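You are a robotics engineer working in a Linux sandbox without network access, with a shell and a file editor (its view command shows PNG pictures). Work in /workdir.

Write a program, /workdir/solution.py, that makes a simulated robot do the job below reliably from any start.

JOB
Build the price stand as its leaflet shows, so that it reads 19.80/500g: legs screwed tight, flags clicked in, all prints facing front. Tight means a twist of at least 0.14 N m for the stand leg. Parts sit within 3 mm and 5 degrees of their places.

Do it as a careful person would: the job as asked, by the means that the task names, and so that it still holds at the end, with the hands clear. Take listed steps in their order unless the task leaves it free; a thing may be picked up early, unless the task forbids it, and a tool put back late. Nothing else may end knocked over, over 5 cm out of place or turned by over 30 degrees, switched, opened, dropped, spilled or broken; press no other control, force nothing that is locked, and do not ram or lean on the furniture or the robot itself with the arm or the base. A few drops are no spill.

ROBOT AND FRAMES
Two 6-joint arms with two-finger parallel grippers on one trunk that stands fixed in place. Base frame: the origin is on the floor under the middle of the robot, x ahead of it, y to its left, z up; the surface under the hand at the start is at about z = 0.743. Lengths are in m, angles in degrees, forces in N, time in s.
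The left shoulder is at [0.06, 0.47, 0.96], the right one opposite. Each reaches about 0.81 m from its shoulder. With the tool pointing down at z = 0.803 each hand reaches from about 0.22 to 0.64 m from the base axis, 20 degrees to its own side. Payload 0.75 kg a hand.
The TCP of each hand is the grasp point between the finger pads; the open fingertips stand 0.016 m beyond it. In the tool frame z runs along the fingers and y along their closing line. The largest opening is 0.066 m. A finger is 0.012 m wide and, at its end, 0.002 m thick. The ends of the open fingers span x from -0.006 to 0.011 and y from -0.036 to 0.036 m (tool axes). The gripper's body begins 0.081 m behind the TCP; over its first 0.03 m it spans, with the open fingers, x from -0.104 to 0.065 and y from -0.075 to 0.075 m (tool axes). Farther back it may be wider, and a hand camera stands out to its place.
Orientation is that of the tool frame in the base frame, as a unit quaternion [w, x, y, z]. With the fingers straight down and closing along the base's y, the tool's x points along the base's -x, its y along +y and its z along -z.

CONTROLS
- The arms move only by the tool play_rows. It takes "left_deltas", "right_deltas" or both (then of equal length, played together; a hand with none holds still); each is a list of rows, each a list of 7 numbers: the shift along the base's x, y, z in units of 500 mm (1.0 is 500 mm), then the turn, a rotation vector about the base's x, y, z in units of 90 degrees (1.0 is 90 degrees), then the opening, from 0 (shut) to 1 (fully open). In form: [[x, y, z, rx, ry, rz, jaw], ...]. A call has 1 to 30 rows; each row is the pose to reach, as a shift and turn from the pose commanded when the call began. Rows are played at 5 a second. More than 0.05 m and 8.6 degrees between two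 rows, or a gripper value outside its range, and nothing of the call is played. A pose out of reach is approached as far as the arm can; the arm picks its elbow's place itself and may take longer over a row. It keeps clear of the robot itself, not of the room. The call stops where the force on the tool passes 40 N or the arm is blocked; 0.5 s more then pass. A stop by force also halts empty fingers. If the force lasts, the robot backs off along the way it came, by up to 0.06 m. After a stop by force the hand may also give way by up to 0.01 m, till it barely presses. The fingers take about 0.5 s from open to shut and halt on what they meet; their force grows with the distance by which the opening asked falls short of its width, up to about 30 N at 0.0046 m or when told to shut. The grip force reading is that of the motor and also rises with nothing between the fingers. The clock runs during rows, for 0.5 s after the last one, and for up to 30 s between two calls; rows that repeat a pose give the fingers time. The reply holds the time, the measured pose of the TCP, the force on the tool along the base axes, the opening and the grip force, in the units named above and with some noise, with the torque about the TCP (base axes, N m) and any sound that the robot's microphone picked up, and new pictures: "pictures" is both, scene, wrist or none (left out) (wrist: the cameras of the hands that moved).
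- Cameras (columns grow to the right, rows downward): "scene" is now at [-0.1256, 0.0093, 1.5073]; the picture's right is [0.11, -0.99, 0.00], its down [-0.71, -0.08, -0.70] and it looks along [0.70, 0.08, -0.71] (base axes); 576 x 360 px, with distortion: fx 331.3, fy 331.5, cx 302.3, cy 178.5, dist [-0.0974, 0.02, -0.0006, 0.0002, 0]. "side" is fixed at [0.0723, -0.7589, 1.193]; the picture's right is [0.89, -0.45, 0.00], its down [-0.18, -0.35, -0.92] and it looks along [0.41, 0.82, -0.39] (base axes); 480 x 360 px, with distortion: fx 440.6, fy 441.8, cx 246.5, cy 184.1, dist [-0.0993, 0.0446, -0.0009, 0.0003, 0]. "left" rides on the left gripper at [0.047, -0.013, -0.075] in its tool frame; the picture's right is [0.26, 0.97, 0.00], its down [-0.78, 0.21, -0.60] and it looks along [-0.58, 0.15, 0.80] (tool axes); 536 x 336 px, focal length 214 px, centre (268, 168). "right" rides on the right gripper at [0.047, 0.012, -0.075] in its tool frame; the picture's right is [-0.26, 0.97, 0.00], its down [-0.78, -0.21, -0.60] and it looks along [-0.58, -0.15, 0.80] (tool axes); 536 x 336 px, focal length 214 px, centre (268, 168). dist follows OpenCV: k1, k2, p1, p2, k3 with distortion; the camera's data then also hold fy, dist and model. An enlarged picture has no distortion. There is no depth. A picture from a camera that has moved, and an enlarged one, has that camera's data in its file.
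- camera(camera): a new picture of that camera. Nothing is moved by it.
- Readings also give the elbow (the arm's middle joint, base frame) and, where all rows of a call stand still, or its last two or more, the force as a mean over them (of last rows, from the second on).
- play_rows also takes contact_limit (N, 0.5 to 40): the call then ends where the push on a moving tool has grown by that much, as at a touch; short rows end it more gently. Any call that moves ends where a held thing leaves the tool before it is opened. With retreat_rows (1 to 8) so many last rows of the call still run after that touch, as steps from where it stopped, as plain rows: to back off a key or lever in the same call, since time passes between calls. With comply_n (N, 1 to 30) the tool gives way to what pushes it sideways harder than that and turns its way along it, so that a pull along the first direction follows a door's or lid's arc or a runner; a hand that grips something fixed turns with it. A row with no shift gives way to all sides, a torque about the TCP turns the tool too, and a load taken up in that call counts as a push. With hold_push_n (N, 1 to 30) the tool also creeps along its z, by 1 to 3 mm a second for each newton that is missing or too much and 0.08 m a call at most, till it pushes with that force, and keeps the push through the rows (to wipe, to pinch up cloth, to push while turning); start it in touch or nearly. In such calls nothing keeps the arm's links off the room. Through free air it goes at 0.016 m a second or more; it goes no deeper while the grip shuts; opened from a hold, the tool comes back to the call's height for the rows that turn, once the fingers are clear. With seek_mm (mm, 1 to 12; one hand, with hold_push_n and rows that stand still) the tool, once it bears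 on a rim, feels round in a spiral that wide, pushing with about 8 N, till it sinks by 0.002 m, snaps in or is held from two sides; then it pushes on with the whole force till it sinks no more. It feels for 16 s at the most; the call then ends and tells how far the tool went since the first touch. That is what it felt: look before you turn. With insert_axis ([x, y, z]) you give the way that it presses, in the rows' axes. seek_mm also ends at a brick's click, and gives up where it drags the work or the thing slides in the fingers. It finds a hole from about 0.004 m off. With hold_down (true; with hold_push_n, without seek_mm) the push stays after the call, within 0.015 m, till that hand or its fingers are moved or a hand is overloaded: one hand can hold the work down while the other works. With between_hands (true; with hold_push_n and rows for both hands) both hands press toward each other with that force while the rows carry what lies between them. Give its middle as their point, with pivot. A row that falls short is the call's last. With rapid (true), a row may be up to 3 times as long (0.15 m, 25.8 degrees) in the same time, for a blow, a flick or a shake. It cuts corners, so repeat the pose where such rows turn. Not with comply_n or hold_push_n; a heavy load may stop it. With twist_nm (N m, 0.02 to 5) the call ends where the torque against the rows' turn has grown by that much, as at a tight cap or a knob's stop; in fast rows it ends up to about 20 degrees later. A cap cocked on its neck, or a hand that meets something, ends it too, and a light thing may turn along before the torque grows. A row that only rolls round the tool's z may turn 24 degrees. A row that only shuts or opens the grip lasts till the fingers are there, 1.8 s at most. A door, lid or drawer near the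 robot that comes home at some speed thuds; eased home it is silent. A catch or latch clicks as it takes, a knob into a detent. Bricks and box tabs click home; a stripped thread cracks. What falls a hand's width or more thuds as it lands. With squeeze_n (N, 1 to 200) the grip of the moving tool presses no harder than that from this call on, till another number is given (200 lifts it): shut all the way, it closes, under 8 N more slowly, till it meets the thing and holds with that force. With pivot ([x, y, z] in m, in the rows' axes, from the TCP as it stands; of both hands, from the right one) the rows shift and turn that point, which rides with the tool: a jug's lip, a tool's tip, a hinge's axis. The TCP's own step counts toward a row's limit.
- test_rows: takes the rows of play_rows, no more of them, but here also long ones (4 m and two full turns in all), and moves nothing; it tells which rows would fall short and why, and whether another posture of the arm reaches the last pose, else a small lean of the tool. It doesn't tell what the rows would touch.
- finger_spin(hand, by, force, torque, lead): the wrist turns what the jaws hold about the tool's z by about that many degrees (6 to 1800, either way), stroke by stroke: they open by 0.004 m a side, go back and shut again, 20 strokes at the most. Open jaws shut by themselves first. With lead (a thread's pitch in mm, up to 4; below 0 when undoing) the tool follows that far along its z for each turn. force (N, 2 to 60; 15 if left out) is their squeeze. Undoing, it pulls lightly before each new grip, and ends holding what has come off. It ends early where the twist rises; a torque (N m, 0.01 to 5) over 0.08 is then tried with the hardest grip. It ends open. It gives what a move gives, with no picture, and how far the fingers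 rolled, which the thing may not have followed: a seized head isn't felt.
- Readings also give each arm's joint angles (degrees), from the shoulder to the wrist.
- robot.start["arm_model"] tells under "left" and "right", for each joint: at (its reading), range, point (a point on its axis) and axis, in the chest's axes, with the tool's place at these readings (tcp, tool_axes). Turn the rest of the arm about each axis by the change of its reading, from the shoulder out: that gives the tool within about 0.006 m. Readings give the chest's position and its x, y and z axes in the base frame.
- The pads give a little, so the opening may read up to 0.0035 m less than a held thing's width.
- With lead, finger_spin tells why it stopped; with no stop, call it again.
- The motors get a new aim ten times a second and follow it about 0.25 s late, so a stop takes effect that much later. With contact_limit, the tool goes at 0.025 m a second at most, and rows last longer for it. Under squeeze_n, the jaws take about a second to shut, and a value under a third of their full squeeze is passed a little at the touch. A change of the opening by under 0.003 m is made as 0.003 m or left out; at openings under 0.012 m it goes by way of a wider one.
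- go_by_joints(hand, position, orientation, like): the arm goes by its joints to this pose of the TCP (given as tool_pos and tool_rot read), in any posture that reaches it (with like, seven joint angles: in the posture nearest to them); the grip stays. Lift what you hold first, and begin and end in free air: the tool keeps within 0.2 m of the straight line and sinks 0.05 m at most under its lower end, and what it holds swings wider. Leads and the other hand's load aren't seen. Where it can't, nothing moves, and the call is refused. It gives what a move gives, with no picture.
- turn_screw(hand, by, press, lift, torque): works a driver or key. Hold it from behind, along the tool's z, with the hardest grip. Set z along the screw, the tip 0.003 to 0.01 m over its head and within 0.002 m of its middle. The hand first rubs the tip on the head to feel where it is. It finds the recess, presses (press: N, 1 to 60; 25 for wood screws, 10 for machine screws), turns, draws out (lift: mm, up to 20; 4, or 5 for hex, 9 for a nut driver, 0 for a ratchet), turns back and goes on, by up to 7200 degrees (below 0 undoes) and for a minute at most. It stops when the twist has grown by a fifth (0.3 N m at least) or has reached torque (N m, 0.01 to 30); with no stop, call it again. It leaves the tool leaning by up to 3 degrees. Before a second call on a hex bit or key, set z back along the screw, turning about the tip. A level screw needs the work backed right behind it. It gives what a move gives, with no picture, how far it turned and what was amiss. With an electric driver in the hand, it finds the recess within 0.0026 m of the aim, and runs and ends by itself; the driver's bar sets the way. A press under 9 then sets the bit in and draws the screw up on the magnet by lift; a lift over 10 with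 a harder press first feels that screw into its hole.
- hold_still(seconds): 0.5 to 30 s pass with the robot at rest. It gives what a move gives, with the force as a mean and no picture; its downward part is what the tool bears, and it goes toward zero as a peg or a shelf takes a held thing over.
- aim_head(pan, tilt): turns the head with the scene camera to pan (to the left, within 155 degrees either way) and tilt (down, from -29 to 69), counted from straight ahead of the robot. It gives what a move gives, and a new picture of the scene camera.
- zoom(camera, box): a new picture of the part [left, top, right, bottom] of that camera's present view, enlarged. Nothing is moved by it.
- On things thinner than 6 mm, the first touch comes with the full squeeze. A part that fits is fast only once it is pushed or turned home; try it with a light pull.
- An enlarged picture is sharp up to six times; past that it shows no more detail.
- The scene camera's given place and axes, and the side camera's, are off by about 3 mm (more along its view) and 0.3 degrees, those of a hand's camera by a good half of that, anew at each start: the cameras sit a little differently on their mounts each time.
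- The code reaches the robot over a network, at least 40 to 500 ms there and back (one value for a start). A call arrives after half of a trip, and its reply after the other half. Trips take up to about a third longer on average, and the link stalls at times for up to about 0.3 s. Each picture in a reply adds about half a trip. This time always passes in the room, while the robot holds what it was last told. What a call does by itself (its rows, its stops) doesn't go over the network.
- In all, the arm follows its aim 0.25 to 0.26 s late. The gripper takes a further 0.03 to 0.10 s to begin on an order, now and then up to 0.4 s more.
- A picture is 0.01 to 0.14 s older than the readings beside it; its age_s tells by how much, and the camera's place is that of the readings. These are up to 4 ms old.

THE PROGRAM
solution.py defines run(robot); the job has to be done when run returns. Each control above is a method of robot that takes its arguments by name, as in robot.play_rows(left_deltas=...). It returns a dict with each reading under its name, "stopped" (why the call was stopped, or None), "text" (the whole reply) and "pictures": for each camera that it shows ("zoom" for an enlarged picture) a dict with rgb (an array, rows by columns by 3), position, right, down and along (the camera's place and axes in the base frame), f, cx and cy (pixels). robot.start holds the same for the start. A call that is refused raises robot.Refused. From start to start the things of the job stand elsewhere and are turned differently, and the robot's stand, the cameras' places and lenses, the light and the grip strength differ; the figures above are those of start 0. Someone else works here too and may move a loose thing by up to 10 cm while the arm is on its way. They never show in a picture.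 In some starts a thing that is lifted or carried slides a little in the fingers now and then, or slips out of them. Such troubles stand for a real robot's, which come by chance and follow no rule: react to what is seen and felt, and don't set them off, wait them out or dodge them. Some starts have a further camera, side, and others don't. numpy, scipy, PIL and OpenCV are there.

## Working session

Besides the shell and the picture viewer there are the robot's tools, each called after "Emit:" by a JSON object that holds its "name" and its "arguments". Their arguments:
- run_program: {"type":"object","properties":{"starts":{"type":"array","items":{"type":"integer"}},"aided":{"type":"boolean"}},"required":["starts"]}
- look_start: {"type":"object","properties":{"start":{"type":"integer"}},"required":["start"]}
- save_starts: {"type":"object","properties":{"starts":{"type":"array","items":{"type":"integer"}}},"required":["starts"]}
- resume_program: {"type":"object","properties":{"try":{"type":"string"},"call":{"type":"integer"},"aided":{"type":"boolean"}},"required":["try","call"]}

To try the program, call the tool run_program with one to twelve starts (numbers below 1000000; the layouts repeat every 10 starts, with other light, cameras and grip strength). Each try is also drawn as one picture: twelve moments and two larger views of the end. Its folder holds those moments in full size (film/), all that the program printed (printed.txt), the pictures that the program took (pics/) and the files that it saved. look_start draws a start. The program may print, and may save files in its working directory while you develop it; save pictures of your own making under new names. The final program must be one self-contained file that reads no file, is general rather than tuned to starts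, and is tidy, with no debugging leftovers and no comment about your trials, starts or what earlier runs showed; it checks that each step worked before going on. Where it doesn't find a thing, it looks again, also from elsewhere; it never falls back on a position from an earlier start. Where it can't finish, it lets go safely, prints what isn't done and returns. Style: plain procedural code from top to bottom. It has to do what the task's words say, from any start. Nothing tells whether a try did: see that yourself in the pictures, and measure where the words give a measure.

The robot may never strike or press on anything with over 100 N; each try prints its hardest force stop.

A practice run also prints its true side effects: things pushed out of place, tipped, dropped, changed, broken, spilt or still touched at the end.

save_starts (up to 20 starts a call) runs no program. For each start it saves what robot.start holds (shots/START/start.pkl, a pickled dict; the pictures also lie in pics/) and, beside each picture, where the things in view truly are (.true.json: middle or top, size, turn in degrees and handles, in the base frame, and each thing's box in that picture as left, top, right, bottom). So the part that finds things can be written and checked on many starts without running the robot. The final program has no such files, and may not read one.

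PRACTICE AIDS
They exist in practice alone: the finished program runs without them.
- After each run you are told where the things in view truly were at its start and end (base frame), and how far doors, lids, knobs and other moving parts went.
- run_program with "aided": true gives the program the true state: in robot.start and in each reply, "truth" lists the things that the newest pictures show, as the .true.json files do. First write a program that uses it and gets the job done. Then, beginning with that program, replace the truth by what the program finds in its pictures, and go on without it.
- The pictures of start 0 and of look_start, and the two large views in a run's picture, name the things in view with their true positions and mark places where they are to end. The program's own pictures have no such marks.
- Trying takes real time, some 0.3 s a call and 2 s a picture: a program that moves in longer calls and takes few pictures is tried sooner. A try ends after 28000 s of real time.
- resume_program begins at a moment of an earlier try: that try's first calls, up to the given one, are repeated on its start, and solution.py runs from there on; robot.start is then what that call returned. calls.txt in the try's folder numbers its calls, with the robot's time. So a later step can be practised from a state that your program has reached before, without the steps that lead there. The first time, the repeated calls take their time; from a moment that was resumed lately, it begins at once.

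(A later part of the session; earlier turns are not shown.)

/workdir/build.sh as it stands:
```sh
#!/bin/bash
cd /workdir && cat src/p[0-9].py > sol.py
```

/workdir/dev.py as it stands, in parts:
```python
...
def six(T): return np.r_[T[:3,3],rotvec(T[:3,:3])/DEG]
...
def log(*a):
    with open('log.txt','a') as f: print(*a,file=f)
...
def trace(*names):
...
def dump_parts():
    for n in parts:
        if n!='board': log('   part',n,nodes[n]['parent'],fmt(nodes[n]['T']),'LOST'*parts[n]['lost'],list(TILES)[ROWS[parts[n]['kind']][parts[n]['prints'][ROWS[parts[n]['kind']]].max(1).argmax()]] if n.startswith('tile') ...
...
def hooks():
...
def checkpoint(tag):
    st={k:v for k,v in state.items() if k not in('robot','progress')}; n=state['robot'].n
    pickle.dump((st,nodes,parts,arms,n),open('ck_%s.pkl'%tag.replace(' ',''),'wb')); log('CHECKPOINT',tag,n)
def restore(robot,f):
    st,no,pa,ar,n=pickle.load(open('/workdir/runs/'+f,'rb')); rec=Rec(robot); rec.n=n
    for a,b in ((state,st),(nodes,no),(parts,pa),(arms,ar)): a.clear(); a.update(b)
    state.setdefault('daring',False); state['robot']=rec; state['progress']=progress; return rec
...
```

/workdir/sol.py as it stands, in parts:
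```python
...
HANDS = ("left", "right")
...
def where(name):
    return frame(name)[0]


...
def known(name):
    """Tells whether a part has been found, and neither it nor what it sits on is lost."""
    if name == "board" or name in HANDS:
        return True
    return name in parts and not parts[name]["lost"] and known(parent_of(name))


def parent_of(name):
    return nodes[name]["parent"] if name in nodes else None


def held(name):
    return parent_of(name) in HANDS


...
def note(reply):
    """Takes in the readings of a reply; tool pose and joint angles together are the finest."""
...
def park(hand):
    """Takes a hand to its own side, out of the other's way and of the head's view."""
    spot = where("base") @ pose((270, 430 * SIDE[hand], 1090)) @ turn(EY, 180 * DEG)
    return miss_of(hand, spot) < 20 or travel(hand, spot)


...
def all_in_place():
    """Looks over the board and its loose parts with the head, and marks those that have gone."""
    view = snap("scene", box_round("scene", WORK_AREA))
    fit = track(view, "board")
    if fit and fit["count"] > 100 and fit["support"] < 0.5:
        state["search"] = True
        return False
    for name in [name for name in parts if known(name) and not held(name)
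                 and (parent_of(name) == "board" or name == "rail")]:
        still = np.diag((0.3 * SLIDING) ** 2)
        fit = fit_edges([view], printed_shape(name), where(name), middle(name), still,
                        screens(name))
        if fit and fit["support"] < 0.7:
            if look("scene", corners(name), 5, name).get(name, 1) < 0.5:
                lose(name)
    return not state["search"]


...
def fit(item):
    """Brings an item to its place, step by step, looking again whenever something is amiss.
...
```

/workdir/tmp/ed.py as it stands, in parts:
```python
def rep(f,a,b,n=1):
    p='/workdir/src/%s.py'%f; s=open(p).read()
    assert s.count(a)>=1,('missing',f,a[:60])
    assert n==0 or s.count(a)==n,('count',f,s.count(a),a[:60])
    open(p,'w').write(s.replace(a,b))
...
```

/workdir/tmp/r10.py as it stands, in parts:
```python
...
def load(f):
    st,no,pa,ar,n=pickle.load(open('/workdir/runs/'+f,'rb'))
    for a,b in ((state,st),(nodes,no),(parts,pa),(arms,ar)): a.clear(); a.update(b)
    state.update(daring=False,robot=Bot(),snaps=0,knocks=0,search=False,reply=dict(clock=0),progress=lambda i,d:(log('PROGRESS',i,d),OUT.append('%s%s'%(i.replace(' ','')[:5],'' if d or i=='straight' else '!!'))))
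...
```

```bash
cd /workdir; cat src/p5.py
```

```text
# ---------------------------------------------------------------------------- finding things

COUNTS = {"card": 1, "star": 1, "round": 1, "rail": 1, "foot": 1,
          "tile44": 1, "tile30": 8, "tile16": 1, "leg": 2}
BONUS = {"lying": 0.0, "leaning": -0.1, "perched": 0.0, "fallen": -0.05}
LEAST_MARK = {"card": 1.15, "star": 1.42, "round": 1.42}
WORK_AREA = np.array([(x, y, 0.0) for x in (-235, 270) for y in (-370, 370)])


def outline_of(shape):
    """Some of the edge samples of a shape, with its turned parts taken as prisms."""
    edges = [shape["edges"]]
    for x, y, profile in shape["lathes"]:
        for (r0, z0), (r1, z1) in zip(profile, profile[1:]):
            for a in np.arange(12 if z1 - z0 > 3 else 0) * 30:
                out, n1, n2 = rot(np.outer((a + np.array([0, -15, 15])) * DEG, EZ)) @ EX
                edges.append(line((x, y, z0) + r0 * out, (x, y, z1) + r1 * out, n1, n2))
    edges = np.vstack(edges)
    edges = edges[(edges[:, 6:9] * edges[:, 9:]).sum(1) < 0.99]
    return edges[::len(edges) // (280 if shape["lathes"] else 80)]


OUTLINES = {kind: outline_of(shape) for kind, shape in SHAPES.items()}


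def tint(view, colour):
    """How far each pixel has a colour, from 0 to 1."""
    r, g, b = np.moveaxis(view["tones"] ** 2, 2, 0)
    most = np.maximum(r, g)
    u, v = (g - b) / most, (r - g) / most
    tests = {"yellow": (u - 0.8 * v - 0.25, v + 0.14, 0.33 - v),
             "orange": (u - 0.18, v - 0.33, 0.75 - v), "red": (v - 0.65, 0.18 - u),
             "green": (u - 0.3, -v - 0.48), "steel": (0 * u - 0.02, 0.1 - np.hypot(u, v) / 2),
             "dark": (0.62 - most / np.median(most), 0.25 - np.abs(u), 0.25 - np.abs(v))}
    return np.clip(0.5 + np.min(tests[colour], 0) / 0.1, 0, 1)


def open_pixels(view, names):
    """The pixels that show neither the robot nor the named parts."""
    mask = np.ones(view["rgb"].shape[:2], np.float32)
    for name in names:
        for box in shape_of(name)["boxes"] + np.tile([-1, 1], 3):
            points = [(x, y, z) for x in box[:2] for y in box[2:4] for z in box[4:]]
            pixels, depth = project(view, apply(where(name), points))
            if depth.min() > 10:
                cv2.fillConvexPoly(mask, cv2.convexHull(np.int32(pixels.round())), 0)
    middles, radii = view["balls"]
    for pixel, depth, radius in zip(*project(view, middles), radii):
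        if depth > radius + 15:
            cv2.circle(mask, np.int32(pixel).tolist(), int(view["f"] * 1.2 * radius / depth), 0, -1)
    return mask


def outline_scores(view, kind, T, layers, blur):
    """How well the outlines of a part at these poses lie on edges and enclose its colour."""
    edges, scores = OUTLINES[kind], []
    points, n1, n2 = edges[:, :3], edges[:, 6:9], edges[:, 9:]
    sharp = (n1 * n2).sum(1) < 0.8
    for T in np.array_split(T, len(T) // 2000 + 1):
        eye = apply(inv(T), view["T"][:3, 3])
        one, two = (eye @ n.T > (points * n).sum(1) for n in (n1, n2))
        i, j = np.nonzero((one != two) | (one & sharp))
        on, along, inside = (project(view, apply(T, points + d)[i, j])[0]
                             for d in (0, edges[:, 3:6], -2 * (n1 + n2)))
        within, beyond = (sample(layers, p, cv2.BORDER_CONSTANT) for p in (inside, 2 * on - inside))
        value = edge_agreement(view, on, unit(along - on), blur) + within[:, 0]
        value -= 0.5 * beyond[:, 0] * (one != two)[i, j]
        scores.append(np.bincount(i, within[:, 1] * value, len(T))
                      / np.bincount(i, 0.75 * within[:, 1] + 0.25, len(T)))
    return np.concatenate(scores)


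def terrain(points, names):
    """The height of the table, or of the named parts, under each point."""
    heights = np.full(len(points), TABLE_TOP)
    for T, half in solids([name for name in parts if name not in names]):
        over = (np.abs(apply(T, points)[:, :2]) < half[:2]).all(1)
        heights[over] = np.maximum(heights[over], inv(T)[2, 3] + half[2])
    return heights


def lying_poses(kind):
    """The ways a loose part can rest over the origin, and whether each is a leaning one."""
    tilts = {"leg": (0, 96.6), "foot": (0,), "rail": (0, 90), "card": (0, 90, 20, 45, 70),
             "star": (0, 92), "round": (0, 92)}.get(kind, (0, 90, 25, 45, 65))
    ways = [(turn(EY, tilt * DEG), "leaning" if 0 < tilt < 90 else "lying",
             360 if tilt % 90 else 180) for tilt in tilts]
    ways += [(turn(EX, 90 * DEG), "lying", 180)] * kind.startswith("tile")
    shape, poses = SHAPES[kind], []
    for T, rest, span in ways:
        T = T @ pose(-shape["centre"])
        T = up(-apply(T, shape["edges"][:, :3])[:, 2].min()) @ T
        step = 15 if shape["radius"] < 60 else 6
        poses += [(turn(EZ, a * DEG) @ T, rest) for a in range(0, span, step)]
    return poses


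def seats(kind):
    """The holders that a kind of part can sit in, as the parts they belong to and poses there."""
    if kind.startswith("tile"):
        places = [("board", (x, y, 29)) for x, y in RACK_SLOTS]
        places += [("rail", (POCKET_X, y, RAIL_TOP - POCKET_DEPTH + 28))
                   for y, width in POCKETS.values() if width >= int(kind[4:])]
    elif kind in ("star", "round"):
        places = [(parent, (x, s * y, z)) for s in (-1, 1)
                  for parent, x, y, z in (("board", -125, 60, 16),
                                          ("rail", 0, HOLE_Y, RAIL_TOP + 1))]
    else:
        places = {"card": [("board", (140, 0, 1)), ("rail", (SLOT_X, 0, RAIL_TOP - SLOT_DEPTH))],
                  "leg": [("foot", (0, y, FOOT_TOP + 4)) for y in (-STUD_Y, STUD_Y)],
                  "rail": [("foot", (0, 0, FOOT_TOP + LEG_SHOULDER))], "foot": []}[kind]
    yaws = np.arange(0, 180, 12) if kind in ("star", "round") else (0,)
    return [(parent, pose(p) @ turn(EZ, a * DEG)) for parent, p in places for a in yaws
            if known(parent) and (parent != "rail" or parts["rail"]["seated"])]


def perches():
    """The poses of a rail that lies on top of one leg's peg or of both, instead of over them."""
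    rise, yaws = LEG_TOP - LEG_SHOULDER, turn(EZ, np.array([-6, -3, 0, 3, 6]) * DEG)
    ways = [pose((0, y, 0)) @ yaws @ turn(EX, -rise / (2 * y)) @ pose((0, -y, 0))
            for y in (-STUD_Y, STUD_Y)]
    ways += [pose((x, y, rise)) @ yaws for x in range(-12, 13, 6) for y in range(-30, 31, 10)]
    return where("foot") @ up(FOOT_TOP + LEG_SHOULDER) @ np.vstack(ways)


def heart_of(kind):
    """The point in the midst of a part's colour."""
    return np.array((0, 0, 112.0)) if kind in ("star", "round") else SHAPES[kind]["centre"]


def candidates(view, kind, aim, reach):
    """The best different poses for a part that shows within a reach of a point in the view."""
    shape, layers, scale = SHAPES[kind], layers_for(view, kind), pixels_per_mm(view, aim)
    step = max(3, shape["radius"] / 12)
    grid = np.meshgrid(*(np.arange(a, b, step) for a, b in WORK_AREA[::3, :2].T), 0)
    grid = np.reshape(grid, (3, -1)).T
    grid[:, 2] = terrain(grid, ["board"] + ["foot"] * known("foot"))
    raised = np.c_[grid[:, :2], terrain(grid, ["rail"] * known("rail"))]
    grid = np.vstack([grid, raised[raised[:, 2] > grid[:, 2]]])
    ray = unit(aim - view["T"][:3, 3])
    grid = grid[np.linalg.norm(np.cross(grid - aim, ray), axis=1) < reach + shape["radius"]]
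    busy = 5 * scale * np.linalg.norm(edge_field(view, 0), axis=2) * layers[..., 1]
    seeds = cv2.GaussianBlur(busy if kind == "leg" else layers[..., 0], (0, 0), 3 * scale)
    poses = [where(parent) @ T for parent, T in seats(kind)]
    rests = [parent for parent, _ in seats(kind)]
    if kind == "rail" and known("foot"):
        poses += list(perches())
        rests += ["perched"] * (len(poses) - len(rests))
    for T, rest in lying_poses(kind):
        pixels = project(view, grid + apply(T, heart_of(kind)))[0]
        shows = sample(seeds, pixels, cv2.BORDER_CONSTANT) > 0.4
        poses += list(pose(grid[shows]) @ T)
        rests += [rest] * shows.sum()
    poses, rests = np.reshape(poses, (-1, 4, 4)), np.array(rests)
    near = np.linalg.norm(np.cross(apply(poses, heart_of(kind)) - aim, ray), axis=1) < reach
    if not near.any():
        return []
    poses, rests = poses[near], rests[near]
    scores = outline_scores(view, kind, poses, layers, round(max(1, step * scale / 2.5), 1))
    scores += np.array([BONUS.get(rest, 0.25) for rest in rests]) * (0.3 if kind == "leg" else 1)
    scores += 0.012 * np.minimum(terrain(apply(poses, shape["centre"]), ["board"]), 0)
    order, best = np.argsort(-scores)[:8000], []
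    poses, rests, scores = poses[order], rests[order], scores[order]
    hearts, axes = apply(poses, heart_of(kind)), np.abs(poses[:, :3, :3])
    left = np.ones(len(order), bool)
    while left.any() and len(best) < 80:
        k = left.argmax()
        best.append(dict(kind=kind, T=poses[k], score=scores[k], rest=str(rests[k]),
                         heart=hearts[k]))
        left &= ((np.linalg.norm(hearts - hearts[k], axis=1) > 4 * step) | (rests != rests[k])
                 | ((np.abs(axes - axes[k]).max((1, 2)) > 0.4) & (reach < 200)))
    return best


def plainly_seated(guess):
    return guess["rest"] not in BONUS and guess["score"] > 1.25


def layers_for(view, kind):
    """For each pixel, whether it has a kind's colour and whether it is still to be explained."""
    grounds = [name for name in ("board", "rail", "foot") if known(name)]
    covers = [name for name in parts if known(name) and name not in grounds]
    free = open_pixels(view, covers + ["rail"] * (kind == "foot" and known("rail")))
    if kind == "leg":
        for name in grounds:
            edges = seen_edges(view, shape_of(name), where(name), [], 3000, False)
            for pixel in project(view, edges[:, :3])[0]:
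                cv2.circle(free, np.int32(pixel.round()).tolist(), 2, 0, -1)
    return np.dstack([tint(view, SHAPES[kind]["colour"]) * free, free]).astype(np.float32)


def settle(view, guess):
    """Refines a candidate in a close view. Returns it with its fit and a mark of its worth."""
    kind, T, shape = guess["kind"], guess["T"], SHAPES[guess["kind"]]
    centre, layers, boxes = apply(T, shape["centre"]), layers_for(view, kind), screens()
    size, loose = max(3, shape["radius"] / 15), guess["rest"] in BONUS
    spread = LOOSE * {"lying": (size, size, 0.6, 0.8, 0.8, 8 if size < 4 else 3),
                      "fallen": (4, 4, 4, 1.5, 6, 1.5),
                      "perched": (4, 4, 1, 1, 4, 2)}.get(guess["rest"], (4, 4, 2, 10, 10, 10))
    prior = doubt("board" if loose else guess["rest"], view["camera"], centre)
    prior += np.diag(spread ** 2) if loose else spread_at(centre, 1.5 * PLAY[kind], heel(kind, T))

    def score(d, cov):
        blur = power_of_two(pixels_per_mm(view, centre) * np.sqrt(cov[0, 0]) / 3)
        return (outline_scores(view, kind, twist(d, centre) @ T, layers, blur)
                - 0.004 * (d @ np.linalg.inv(prior) * d).sum(1))

    if loose:
        d = search(score, np.zeros(6), prior, 4, 150)
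        T, centre = twist(d, centre) @ T, centre + d[:3]
        prior = np.diag(np.minimum(spread, LOOSE * (1, 1, 1, 3, 3, 2)) ** 2)
    fit = fit_edges([view], shape, T, centre, prior, boxes)
    if fit is None or (loose and overlap(kind, fit["T"], boxes) > 4):
        return None
    outline = outline_scores(view, kind, fit["T"][None], layers, 1.0)[0]
    hull = cv2.convexHull(np.float32(project(view, apply(fit["T"], shape["corners"]))[0]))
    mark = fit["support"] + outline / (1.2 if kind == "leg" else 2) + BONUS.get(guess["rest"], 0.2)
    faces = rail_faces(view, fit["T"]) if kind == "rail" else 0
    return dict(guess, fit=fit, spread=spread, outline=outline, mark=mark, faces=faces,
                area=cv2.contourArea(hull))


def turned_round(guess, axis):
    return dict(guess, T=guess["T"] @ twist(np.r_[0, 0, 0, np.pi * axis], SHAPES["rail"]["centre"]))


def fallen_rail(view, guess):
    """Yields guesses at a rail that has fallen about where a guess has it: rolled over by any
    angle, and propped up on other things."""
    shape, layers, heart = SHAPES["rail"], layers_for(view, "rail"), guess["heart"]
    ray, yaw = heart - view["T"][:3, 3], np.arctan2(-guess["T"][0, 1], guess["T"][1, 1])
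    spread = np.diag(np.array([6, 15, 8, 3 * DEG, 4 * DEG]) ** 2)

    def poses(d):
        T = turn(EZ, yaw + d[:, 3]) @ turn(EX, d[:, 4]) @ turn(EY, roll) @ pose(-shape["centre"])
        height = np.abs(d[:, 2]) - apply(T, shape["corners"])[..., 2].min(1)
        return pose(heart + d[:, :3] * (1, 1, 0) + np.outer(height - heart[2], ray / ray[2])) @ T

    def score(d, cov):
        blur = power_of_two(pixels_per_mm(view, heart) * np.sqrt(cov[0, 0]) / 3)
        return outline_scores(view, "rail", poses(d), layers, blur) - 0.002 * np.abs(d[:, 2])

    for roll in np.arange(0, 180, 15) * DEG:
        T = poses(search(score, np.zeros(5), spread, 5, 100)[None])[0]
        for axis in (0 * EX, EX, EY, EZ):
            yield turned_round(dict(guess, T=T, rest="fallen"), axis)


def rail_faces(view, T):
    """How far a view shows the rail's openings and its white print where pose T has them."""
    shape, eye, mark = SHAPES["rail"], view["T"][:3, 3], 0
    rims = shape["edges"][(shape["edges"][:, 6:9] * shape["edges"][:, 9:]).sum(1) > 0.99]
    rims = seen_edges(view, dict(shape, edges=rims), T, screens("rail"))
    if len(rims) > 8:
        shifts = nearest_edges(view, *edge_lines(view, rims, eye)[:2], 1.2)[0]
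        mark += 2 * (np.abs(shifts) < 1.2).mean() - 1
    points = apply(T, [(-19.5, y, z) for y in range(-30, 31) for z in range(10, 25)])
    pixels = project(view, points)[0]
    shows = in_frame(view, pixels) & ~hidden(points, eye, screens("rail"), view["balls"])
    if shows.mean() > 0.4 and unit(apply(inv(T), eye))[0] < -0.2:
        dark, light = np.percentile(sample(view["tones"], pixels[shows]).min(1), (25, 93))
        mark += np.clip(4 * (light / dark - 1.3), -1, 1)
    return mark


def overlap(kind, T, boxes):
    """How deep a part at pose T would reach into the boxes."""
    points = apply(T, OUTLINES[kind][:, :3])
    return max((half - np.abs(apply(B, points))).min(1).max() for B, half in boxes)


def missing(kind):
    return COUNTS[kind] - sum(part["kind"] == kind and not part["lost"] for part in parts.values())


def find_in(view, kinds, aim):
    """Looks for the missing parts of these kinds in a view, and at each likely spot closely."""
    def best_first(view, aim, reach):
        guesses = [g for kind in kinds if missing(kind) for g in candidates(view, kind, aim, reach)]
        return sorted(guesses, key=lambda g: -g["score"] - plainly_seated(g))

    camera, tried, failures = view["camera"], [], 0
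    for spot in best_first(view, aim, 1000):
        kind, shape = spot["kind"], SHAPES[spot["kind"]]
        pixel = project(view, spot["heart"][None])[0]
        reach = 0.6 * shape["radius"]
        apart = reach * pixels_per_mm(view, spot["heart"])
        if any(np.linalg.norm(pixel - old) < apart for old in tried):
            continue
        faint = spot["score"] < (0.25 if kind == "leg" else 0.5)
        if failures > 7 or faint or not any(map(missing, kinds)):
            break
        if tried and sample(layers_for(view, kind), pixel)[0, 1] < 0.5 and kind != "leg":
            continue
        tried.append(pixel)
        region = round_about(apply(spot["T"], shape["centre"]), shape["radius"] + 15)
        close = snap(camera, box_round(camera, region))
        rivals = best_first(close, spot["heart"], reach)
        sorts = [(g["kind"], g["rest"]) for g in rivals]
        rivals = [g for k, g in enumerate(rivals) if k < 3
                  or (g["score"] > rivals[0]["score"] - 0.35 and sorts[k] not in sorts[:k])]
        rivals += [turned_round(g, EZ) for g in rivals if g["kind"] == "rail"]
        if kind == "rail" and known("foot") and rivals and rivals[0]["score"] > 0.8:
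            rivals += fallen_rail(close, rivals[0])
        rivals = [r for r in (settle(close, g) for g in rivals) if r]
        best = max(rivals, default=None, key=lambda r: r["mark"] + 0.3 * (
            np.log(r["area"]) + plainly_seated(r) + r["faces"]))
        if (best and best["fit"]["support"] > 0.65 and best["mark"] > LEAST_MARK.get(kind, 1.25)
                and (best["outline"] > 0.85 or not best["kind"].startswith("tile"))):
            adopt(close, best)
        else:
            failures += 1


def adopt(view, find):
    """Enters a find among the parts, under the first name of its kind that is free."""
    kind, fit, rest = find["kind"], find["fit"], find["rest"]
    names = [kind] if COUNTS[kind] == 1 else [f"{kind} {k}" for k in range(COUNTS[kind])]
    name = next(name for name in names if name not in parts or parts[name]["lost"])
    ways = [np.eye(4), turn(EZ, np.pi)] if kind in ("foot", "card", "star", "round") else []
    about = max(ways, key=lambda way: front_mark(view, name, fit["T"] @ way), default=np.eye(4))
    T = fit["T"] @ about
    if kind == "foot":
        flat = pose(T[:3, 3] * (1, 1, 0)) @ turn(EZ, np.arctan2(T[1, 0], T[0, 0]))
        put_part(name, kind, flat, 5 * SLIDING)
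    else:
        put_part(name, kind, T, find["spread"])
    if rest not in BONUS:
        pin_down(name, rest, inv(where(rest)) @ find["T"] @ about, True)
    parts[name].update({"prints": np.zeros((len(TILES), 4)), "failed grasps": [],
                        "failed places": []})
    absorb(name, view["camera"], middle(name), inv(view["T"]) @ T, fit["info"], fit["pull"])
    read_tile(view, name, T)


def front_mark(view, name, T):
    """How well a view bears out that a part's front is where pose T has it."""
    if name == "foot":
        return T[:3, 0] @ (where(name)[:3, 0] if name in parts else EX)
    facing = -np.sign(apply(inv(T), view["T"][:3, 3])[0])
    if name == "card":
        return facing
    points = [(-2.5 * facing, y, z) for y in range(-12, 13) for z in range(104, 121)]
    colours = sample(view["rgb"], project(view, apply(T, points))[0])
    return facing * ((colours.min(1) > 0.7 * colours.max(1)).mean() - 0.08)


# ---------------------------------------------------------------------------- reading the tiles
# Each tile gathers evidence for every print and for each of the four ways round that it can be.

TILES = {"yuan": "Y", "one": "1", "nine": "9", "point": ".", "eight": "8", "zero": "0",
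         "weight": "/500g", "three": "3", "five": "5", "seven": "7"}
FLIPS = [np.eye(4)] + [turn(axis, np.pi) for axis in (EX, EY, EZ)]
FACES = ((pose((-5, 0, 0), np.c_[-EY, EZ, -EX]), 56), (pose((0, 0, 28), np.c_[-EY, EX, EZ]), 10))
YUAN = np.array([[(-9, 21), (0, 7.5)], [(9, 21), (0, 7.5)], [(0, 7.5), (0, -10)],
                 [(-6.5, 5), (6.5, 5)], [(-6.5, -2.3), (6.5, -2.3)]])
# The large digits are strokes between the corners of a seven-segment figure.
DIGITS = {"1": "gh", "9": "dcabfe", "8": "abfeacd", "0": "abfea", "3": "abdcdfe", "5": "bacdfe",
          "7": "abf"}
NODES = dict(a=(-9.2, 23.5), b=(9.2, 23.5), c=(-9.2, 7.1), d=(9.2, 7.1), e=(-9.2, -9.3),
             f=(9.2, -9.3), g=(0, 23.5), h=(0, -9.3))


def tile_kind(tile):
    return f"tile{POCKETS.get(tile, (0, 30))[1]}"


ROWS = {kind: [k for k, tile in enumerate(TILES) if tile_kind(tile) == kind]
        for kind in map(tile_kind, TILES)}


def draw_print(tile, height):
    """The ink on a tile's front or on its top end, at two cells a mm."""
    text, front = TILES[tile], height > 10
    ink = np.zeros((10 * height, 10 * int(tile_kind(tile)[4:])), np.uint8)

    def draw(strokes, width):
        pixels = np.array(strokes) * (10, -10) + np.array(ink.shape[::-1]) / 2
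        cv2.polylines(ink, np.int32(pixels), False, 255, int(10 * width))

    if text == "Y":
        draw(YUAN if front else 0.21 * (YUAN - (0, 5.5)), 3.2 if front else 1.0)
    elif text == ".":
        draw([[(0, -5 * front)] * 2], 8.5 if front else 3.8)
    elif front and text in DIGITS:
        draw([[NODES[node] for node in DIGITS[text]]], 4.7)
    elif text == "1":
        draw([[(-1.6, 2), (0.2, 3.1), (0.2, -3.1), (-1.8, -3.1), (2, -3.1)]], 1.2)
    else:
        page = cv2.putText(np.zeros((200, 600), np.uint8), text if front else text.strip("/"),
                           (20, 120), cv2.FONT_HERSHEY_SIMPLEX, 3, 255, 13)
        x, y, w, h = cv2.boundingRect(page)
        size = (310, 110) if front else (200, 70) if len(text) > 1 else (49, 74)
        top, left = (ink.shape[0] - size[1]) // 2, (ink.shape[1] - size[0]) // 2
        ink[top:top + size[1], left:left + size[0]] = cv2.resize(page[y:y + h, x:x + w], size)
    return cv2.resize(np.float32(ink) / 255, None, fx=0.2, fy=0.2, interpolation=cv2.INTER_AREA)


PRINTS = {(tile, height): draw_print(tile, height) for tile in TILES for _, height in FACES}


def ink_edges(tile):
    """The outlines of the strokes on a tile's front; small lettering is left out."""
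    ink, face = np.uint8(cv2.resize(PRINTS[tile, 56], None, fx=5, fy=5) > 0.5), FACES[0][0]
    edges = [np.zeros((0, 12))]
    contours = cv2.findContours(ink, cv2.RETR_LIST, cv2.CHAIN_APPROX_NONE)[0]
    for contour in contours if tile != "weight" else ():
        places = (contour[::10, 0] + 0.5 - np.array(ink.shape[::-1]) / 2) / (10, -10)
        points = apply(face, np.c_[places, np.zeros(len(places))])
        along = unit(np.roll(points, 1, 0) - np.roll(points, -1, 0))
        edges.append(np.c_[points, along, np.tile(face[:3, 2], (len(points), 2))])
    return np.vstack(edges)


INK = {tile: ink_edges(tile) for tile in TILES}


def best_reading(name):
    """The likeliest print of a tile and way round, and by how much it leads the next best."""
    rows = ROWS[parts[name]["kind"]]
    evidence = parts[name]["prints"][rows]
    row, flip = np.unravel_index(evidence.argmax(), evidence.shape)
    return list(TILES)[rows[row]], FLIPS[flip], np.diff(np.sort(evidence, None))[-1]


def printed_shape(name):
    """The shape of a part; that of a tile that has been read takes in the edges of its print."""
    shape = shape_of(name)
    if name.startswith("tile"):
        tile, flip, lead = best_reading(name)
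        if lead > 4:
            ink = (INK[tile].reshape(-1, 3) @ flip[:3, :3]).reshape(-1, 12)
            shape = dict(shape, edges=np.vstack([shape["edges"], ink]))
    return shape


def face_costs(view, name, face, height):
    """How badly a face fits a blank and each print; None if the view does not show it."""
    kind, eye = parts[name]["kind"], view["T"][:3, 3]
    width, facing = int(kind[4:]), unit(apply(inv(face), eye))[2]
    if facing < 0.2:
        return None
    v, u = np.mgrid[height / 2 - 0.25:-height / 2:-0.5, 0.25 - width / 2:width / 2:0.5]
    points = apply(face, np.c_[u.ravel(), v.ravel(), 0 * u.ravel()])
    pixels = project(view, points)[0].reshape(u.shape + (2,))
    covered = hidden(points, eye, screens(name), view["balls"], 1).reshape(u.shape)
    shows = ~covered & in_frame(view, pixels)
    shows = np.float32(shows & (np.abs(u) < width / 2 - 1) & (np.abs(v) < height / 2 - 0.7))
    green = sample(view["tones"], pixels)[..., 1] ** 2
    kernel = np.ones((1, 17) if height == 10 else (17, 17), np.uint8)
    ink = shows * (1 - green / cv2.morphologyEx(green, cv2.MORPH_CLOSE, kernel))
    blur = np.hypot(0.5, 1.2 / np.linalg.norm(pixels[(0, 1), (1, 0)] - pixels[0, 0], axis=1))
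    blank = (ink ** 2).sum() + 0.06 ** 2 * ink.size
    costs = np.full(len(TILES), blank)
    for k, tile in enumerate(TILES):
        if tile_kind(tile) == kind:
            glyph = cv2.GaussianBlur(PRINTS[tile, height], (0, 0), blur[0], sigmaY=blur[1])
            cross, energy = (cv2.matchTemplate(np.pad(a, 3), b, cv2.TM_CCORR)
                             for a, b in ((ink, glyph), (shows, glyph ** 2)))
            gain = np.clip(cross / (energy + 1e-6), min(facing, 0.45), 0.9)
            costs[k] += (gain ** 2 * energy - 2 * gain * cross).min()
    return blank, costs


def read_tile(view, name, T):
    """Adds what a view shows of a tile's faces to its evidence."""
    if not name.startswith("tile") or best_reading(name)[2] > 40:
        return
    for face, height in FACES:
        seen = [face_costs(view, name, T @ flip @ face, height) for flip in FLIPS]
        if any(seen):
            blank = next(blank for blank, _ in filter(None, seen))
            costs = np.transpose([own[1] if own else np.full(len(TILES), blank) for own in seen])
            parts[name]["prints"] -= np.minimum(8 * (costs / costs.min() - 1), 10)


def tile_named(tile):
    """The part that is likeliest to be a tile, turned the way round that its prints show."""
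    names = [name for name in parts if parts[name]["kind"] == tile_kind(tile) and known(name)]
    rows = ROWS[tile_kind(tile)]
    table = np.reshape([parts[name]["prints"][rows].max(1) for name in names], (-1, len(rows)))
    for i, j in zip(*linear_sum_assignment(table, maximize=True)):
        if list(TILES)[rows[j]] == tile:
            part, at, cov = parts[names[i]], nodes[names[i]]["at"], state["cov"]
            flip = (part["prints"][rows[j]] + (0.5, 0, 0, 0)).argmax()
            part["prints"] = part["prints"][:, np.arange(4) ^ flip]
            nodes[names[i]]["T"] = nodes[names[i]]["T"] @ FLIPS[flip]
            cov[at] = adjoint(FLIPS[flip]) @ cov[at]
            cov[:, at] = cov[:, at] @ adjoint(FLIPS[flip]).T
            return names[i]
    return None
```

```bash
cd /workdir; cat tmp/x16.py; cat tmp/full.py; cat tmp/ed.py
```

```text
import sys; sys.path.insert(0,'/workdir')
from dev import *
import traceback
def run(robot):
    hooks(); trace('hand_over','move_from_behind','right_rail','meeting_pose','look_over_rail'); rec=restore(robot,'045_start238/ck_rightleg.pkl')
    cov,no,pa,ar,v,last=pickle.load(open('/workdir/runs/045_start238/ov/0542.pkl','rb'))
    for a,b in ((nodes,no),(parts,pa),(arms,ar)): a.clear(); a.update(b)
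    state['cov']=cov.astype(float); rec.n=539; sol.note(robot.start)
    _s=sol.survey; count=[0]
    def survey(*a):
        count[0]+=1
        if count[0]>7: raise RuntimeError('too many surveys')
        _s(*a)
    sol.survey=survey; sol.fit_leg=lambda item: True; sol.clear_foot_room=sol.clear_rail_room=lambda: None
    try:
        sol.survey(); checkpoint('found'); print('rail',six(where('rail')) if known('rail') else None)
        print(sol.build())
        for h in HANDS: sol.park(h)
    except Exception: log(traceback.format_exc()); print(traceback.format_exc()[-600:]); checkpoint('crash')
    dump_parts()
import sys; sys.path.insert(0,'/workdir')
from dev import *
import traceback
def run(robot):
    hooks(); rec=Rec(robot); orig=sol.begin
    def begin(r): orig(r); state['progress']=progress
    sol.begin=begin
    ready=sol.get_ready
    def get_ready(r):
        ok=ready(r); progress('ready',ok); return ok
    sol.get_ready=get_ready
    try: sol.run(rec)
    except Exception: log(traceback.format_exc()); print(traceback.format_exc()[-600:]); checkpoint('crash')
    dump_parts()
def rep(f,a,b,n=1):
    p='/workdir/src/%s.py'%f; s=open(p).read()
    assert s.count(a)>=1,('missing',f,a[:60])
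    assert n==0 or s.count(a)==n,('count',f,s.count(a),a[:60])
    open(p,'w').write(s.replace(a,b))
def func(f,name,new):
    import re
    p='/workdir/src/%s.py'%f; s=open(p).read()
    m=re.search(r'^def %s\(.*?(?=^\S|\Z)'%name,s[:],re.S|re.M) 
    i=s.index('def %s('%name); j=i+1
    m=re.search(r'\n\n\n(?=\S)',s[i:]); j=i+m.start() if m else len(s.rstrip('\n'))
    if not new.strip(): open(p,'w').write(s[:i]+s[j+3:]); return
    open(p,'w').write(s[:i]+new.strip('\n')+s[j:])
```

```bash
cd /workdir/tmp; python3 - <<'E'
from ed import *
rep('p6','''    """Looks over the board and its loose parts with the head, and marks those that have gone."""
''','''    """Looks over the board and its loose parts with the head, and marks those that have gone.
    A fallen rail hides and shifts what lies by it, so then it alone is looked at."""
''')
rep('p6','''    for name in [name for name in parts if known(name) and not held(name)
                 and (parent_of(name) == "board" or name == "rail")]:
        still''','''    names = [name for name in parts if known(name) and not held(name)
             and (parent_of(name) == "board" or name == "rail")]
    for name in list(filter(overturned, names)) or names:
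        still''')
E
cd ..; ./build.sh; awk 'length>100' sol.py; ls runs/065_start238/*.pkl; grep -n "def restore" -A25 dev.py; tail -5 runs/065_start238/calls.txt
```

```text
runs/065_start238/ck_crash.pkl
runs/065_start238/ck_found.pkl
140:def restore(robot,f):
141-    st,no,pa,ar,n=pickle.load(open('/workdir/runs/'+f,'rb')); rec=Rec(robot); rec.n=n
142-    for a,b in ((state,st),(nodes,no),(parts,pa),(arms,ar)): a.clear(); a.update(b)
143-    state.setdefault('daring',False); state['robot']=rec; state['progress']=progress; return rec
144-def start_no():
145-    import os; return int(os.getcwd().split('start')[-1].split('_')[0])
146-
147-def load_look(run,n):
148-    """state before look n of a run, and its view"""
149-    cov,no,pa,ar,v,last=pickle.load(open('/workdir/runs/%s/ov/%04d.pkl'%(run,n),'rb'))
150-    st=pickle.load(open('/workdir/runs/%s/ck_ready.pkl'%run,'rb'))[0]
151-    for a,b in ((state,st),(nodes,no),(parts,pa),(arms,ar)): a.clear(); a.update(b)
152-    state['cov']=cov.astype(float); state.setdefault('daring',False); return picture_of(run,n,v),last
153-def picture_of(run,n,v):
154-    best=None
155-    for f in glob.glob('/workdir/runs/%s/pics/*_zoom.json'%run):
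156-        k=int(f.split('/')[-1].split('_')[0])
157-        if n<=k<n+150:
158-            j=json.load(open(f))
159-            if abs(j['f']-v['f'])+abs(j['cx']-v['cx'])+abs(j['cy']-v['cy'])<0.3 and (best is None or k<best[0]): best=(k,f)
160-    return make_view(v['camera'],dict(v,rgb=cv2.imread(best[1][:-4]+'png')[...,::-1].copy()))
752 1390.6 s zoom
753 1398.4 s play_rows
754 1402.3 s play_rows
755 1402.4 s zoom
756 1402.7 s zoom
```

```bash
cd /workdir; cat > tmp/x17.py <<'E'
import sys; sys.path.insert(0,'/workdir')
from dev import *
import traceback
def run(robot):
    hooks(); trace('hand_over','move_from_behind','right_rail','meeting_pose','look_over_rail'); rec=restore(robot,'065_start238/ck_found.pkl')
    sol.note(robot.start)
    _s=sol.survey; count=[0]
    def survey(*a):
        count[0]+=1
        if count[0]>4: raise RuntimeError('too many surveys')
        _s(*a)
    sol.survey=survey
    try:
        print('rail',six(where('rail')) if known('rail') else None)
        print(sol.fit('rail')); checkpoint('rail')
        for h in HANDS: sol.park(h)
    except Exception: log(traceback.format_exc()); print(traceback.format_exc()[-600:]); checkpoint('crash')
    dump_parts()
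E
cp tmp/x17.py solution.py
python3 - <<'E'
import pickle,sys
sys.path.insert(0,'/workdir')
print(pickle.load(open('/workdir/runs/065_start238/ck_found.pkl','rb'))[-1])
E
(./py tmp/logic.py 37 34 38 > tmp/logic.txt 2>&1; ./py tmp/lay.py 125 133 108 122 > tmp/lay_c.txt 2>&1) &
sleep 1; head -20 tmp/lay.py
```

```text
575
"""dry runs of the planner on wholly random layouts: lay.py first last step | seeds"""
from logic import *
import logic
def gap(kind,T,boxes):
    pts=apply(T,OUTLINES[kind][:,:3])
    return min(np.linalg.norm(np.maximum(np.abs(apply(B,pts))-h,0),axis=1).min() for B,h in boxes)
def scatter(r):
    bx=505 if r.random()<0.2 else 455; by=r.choice([-110,-60,-40,-10,-10,40,90])
    nodes['base']['T']=pose((-bx,-by,-751))@twist(np.r_[r.normal(0,3.5,2),r.normal(0,1.5),0,0,r.normal(0,0.4)*DEG])
    for h in HANDS: nodes[h+' joints']['T']=nodes[h+' joints']['T']+r.normal(0,0.15,6)*DEG
    names={i:part_for(i) for i in ('rail','left leg','right leg','yuan','one','nine','eight','zero')}
    for k,n in enumerate(names.values()):
        if n!='rail': nodes[n]['T']=pose((2000,100*k,0))
    out=['B(%d,%d)'%(bx,by)]
    for i,n in names.items():
        kind=parts[n]['kind']
        boxes=[(T,h) for T,h in solids([n])+placed_boxes(np.eye(4),SURROUNDINGS) if inv(T)[2,3]+h@np.abs(T[:3,2])>1]
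        for _ in range(2000):
            if i=='rail':
                T=pose((80,0,0)); tag=''
```

Emit:
{"name": "resume_program", "arguments": {"try": "065_start238", "call": 575}}

```text
start 238: the program ran to its end; ended at 1152 s after 88 calls; force stops 0; side effects: none; picture: runs/066_start238/film.png
truly, at the start (base frame, m): tile rail middle [0.582, 0.061, 0.768], turned 91.0 degrees; yuan tile middle [0.491, -0.185, 0.771], turned 48.0 degrees; number one tile middle [0.607, 0.268, 0.779], turned 5.0 degrees; number nine tile middle [0.417, 0.006, 0.779], turned 101.0 degrees; point tile middle [0.621, -0.135, 0.78], turned -90.0 degrees; number eight tile middle [0.348, 0.299, 0.779], turned 85.0 degrees; number zero tile middle [0.566, -0.208, 0.757], turned -120.0 degrees; weight tile middle [0.505, 0.315, 0.78], turned -90.0 degrees; red name card middle [0.645, 0.09, 0.814], turned -90.0 degrees; stand leg middle [0.404, 0.262, 0.762], turned -72.0 degrees; stand leg middle [0.405, -0.065, 0.782], turned -90.0 degrees; orange star flag middle [0.38, 0.15, 0.832], turned -90.0 degrees; green round flag middle [0.38, 0.03, 0.831], turned -90.0 degrees; number five tile middle [0.389, -0.135, 0.78], turned -90.0 degrees; clear divider middle [0.44, -0.26, 0.79], turned 0.0 degrees; clear divider middle [0.44, -0.298, 0.79], turned 0.0 degrees
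truly, at the end (base frame, m): tile rail middle [0.477, 0.093, 0.83], turned -92.0 degrees; yuan tile middle [0.491, -0.185, 0.771], turned 48.0 degrees; number one tile middle [0.371, 0.069, 0.764], turned 2.0 degrees; number nine tile middle [0.373, -0.017, 0.779], turned -1.0 degrees; point tile middle [0.621, -0.135, 0.78], turned -90.0 degrees; number eight tile middle [0.348, 0.3, 0.779], turned 85.0 degrees; number zero tile middle [0.566, -0.208, 0.757], turned -120.0 degrees; weight tile middle [0.505, 0.316, 0.78], turned -90.0 degrees; red name card middle [0.645, 0.09, 0.814], turned -90.0 degrees; stand leg middle [0.48, 0.172, 0.795], turned 140.0 degrees; stand leg middle [0.475, 0.013, 0.795], turned -131.0 degrees; orange star flag middle [0.368, 0.16, 0.833], turned -150.0 degrees; green round flag middle [0.39, 0.022, 0.831], turned -91.0 degrees; purple price tag middle [0.385, -0.45, 0.768], turned -90.0 degrees; clear divider middle [0.44, -0.374, 0.79], turned 0.0 degrees; clear divider middle [0.44, -0.336, 0.79], turned 0.0 degrees
rail [-101.29   49.08   49.92  -65.96 -166.28    3.16]
True
```

View /workdir/runs/066_start238/film.png

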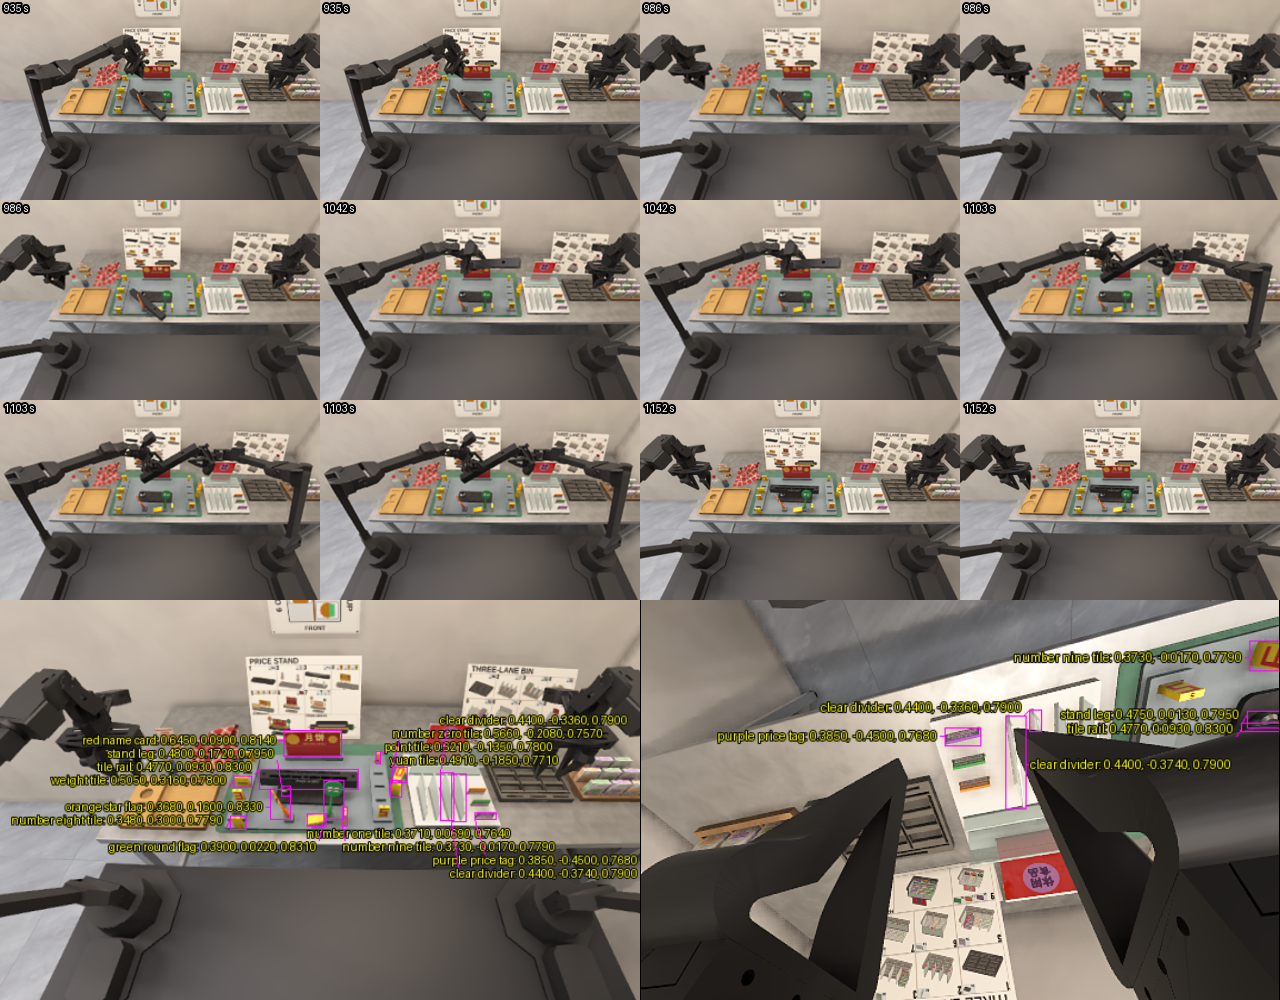

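```bash
cd /workdir; cat tmp/logic.txt | tail -20; cat tmp/lay_c.txt | tail; jobs; ps aux | grep -c "tmp/l"
```

```text
37 l w0.2 w0.3 leftl r w0.2 w0.3 right r rail r yuan l one r nine r point l l eight r zero l r weigh r card l G3/14 star r G3/32 round l r click S strai [] 21s
34 l w0.2 w0.3 leftl l l r r w0.2 w0.3 right l rail l yuan l one r r l nine r l point l eight l zero l weigh l card l G3/14 star r G3/28 round l r click S strai [] 45s
38 r l l w0.2 w0.3 leftl r w0.2 w0.3 right l l rail r l yuan l one l nine r l point l eight r r r zero l weigh l card l G3/14 star r G3/28 round l r click S strai [] 39s
125 ok grips 21  B(455,-110) yua(-193,163) one(177,-204) nin(189,-27) eig(26,145) zer(-33,149) 40s
133 ok grips 23  B(455,-110) lL(-111,159) yua(-186,140) one(-202,-196) nin(201,-36) eig(-55,146) zer(-37,-150) 39s
2
```

```bash
cd /workdir; sleep 100; cat tmp/lay_c.txt; ./build.sh; cp sol.py solution.py; cp sol.py tmp/solution_ctx18.py; rm -rf tmp/src_ctx18; cp -r src tmp/src_ctx18; python3 -m pyflakes solution.py 2>&1 | head; grep -n "open(\|pickle\|sys.path\|import " solution.py
```

```text
125 ok grips 21  B(455,-110) yua(-193,163) one(177,-204) nin(189,-27) eig(26,145) zer(-33,149) 40s
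133 ok grips 23  B(455,-110) lL(-111,159) yua(-186,140) one(-202,-196) nin(201,-36) eig(-55,146) zer(-37,-150) 39s
108 ok grips 25  B(455,90) rL(-99,-137) yua(-145,-181) one(203,-204L) nin(-24,-157) eig(204,39L) zer(-196,-130) 75s
122 ok grips 22  B(455,-60) lL(-98,158) yua(137,-147) one(197,-114) nin(-191,-159) eig(-131,-4) zer(178,161) 43s
python3.13: No module named pyflakes
6:import cv2
7:import numpy as np
8:from scipy.optimize import linear_sum_assignment
9:from scipy.spatial.transform import Rotation
```

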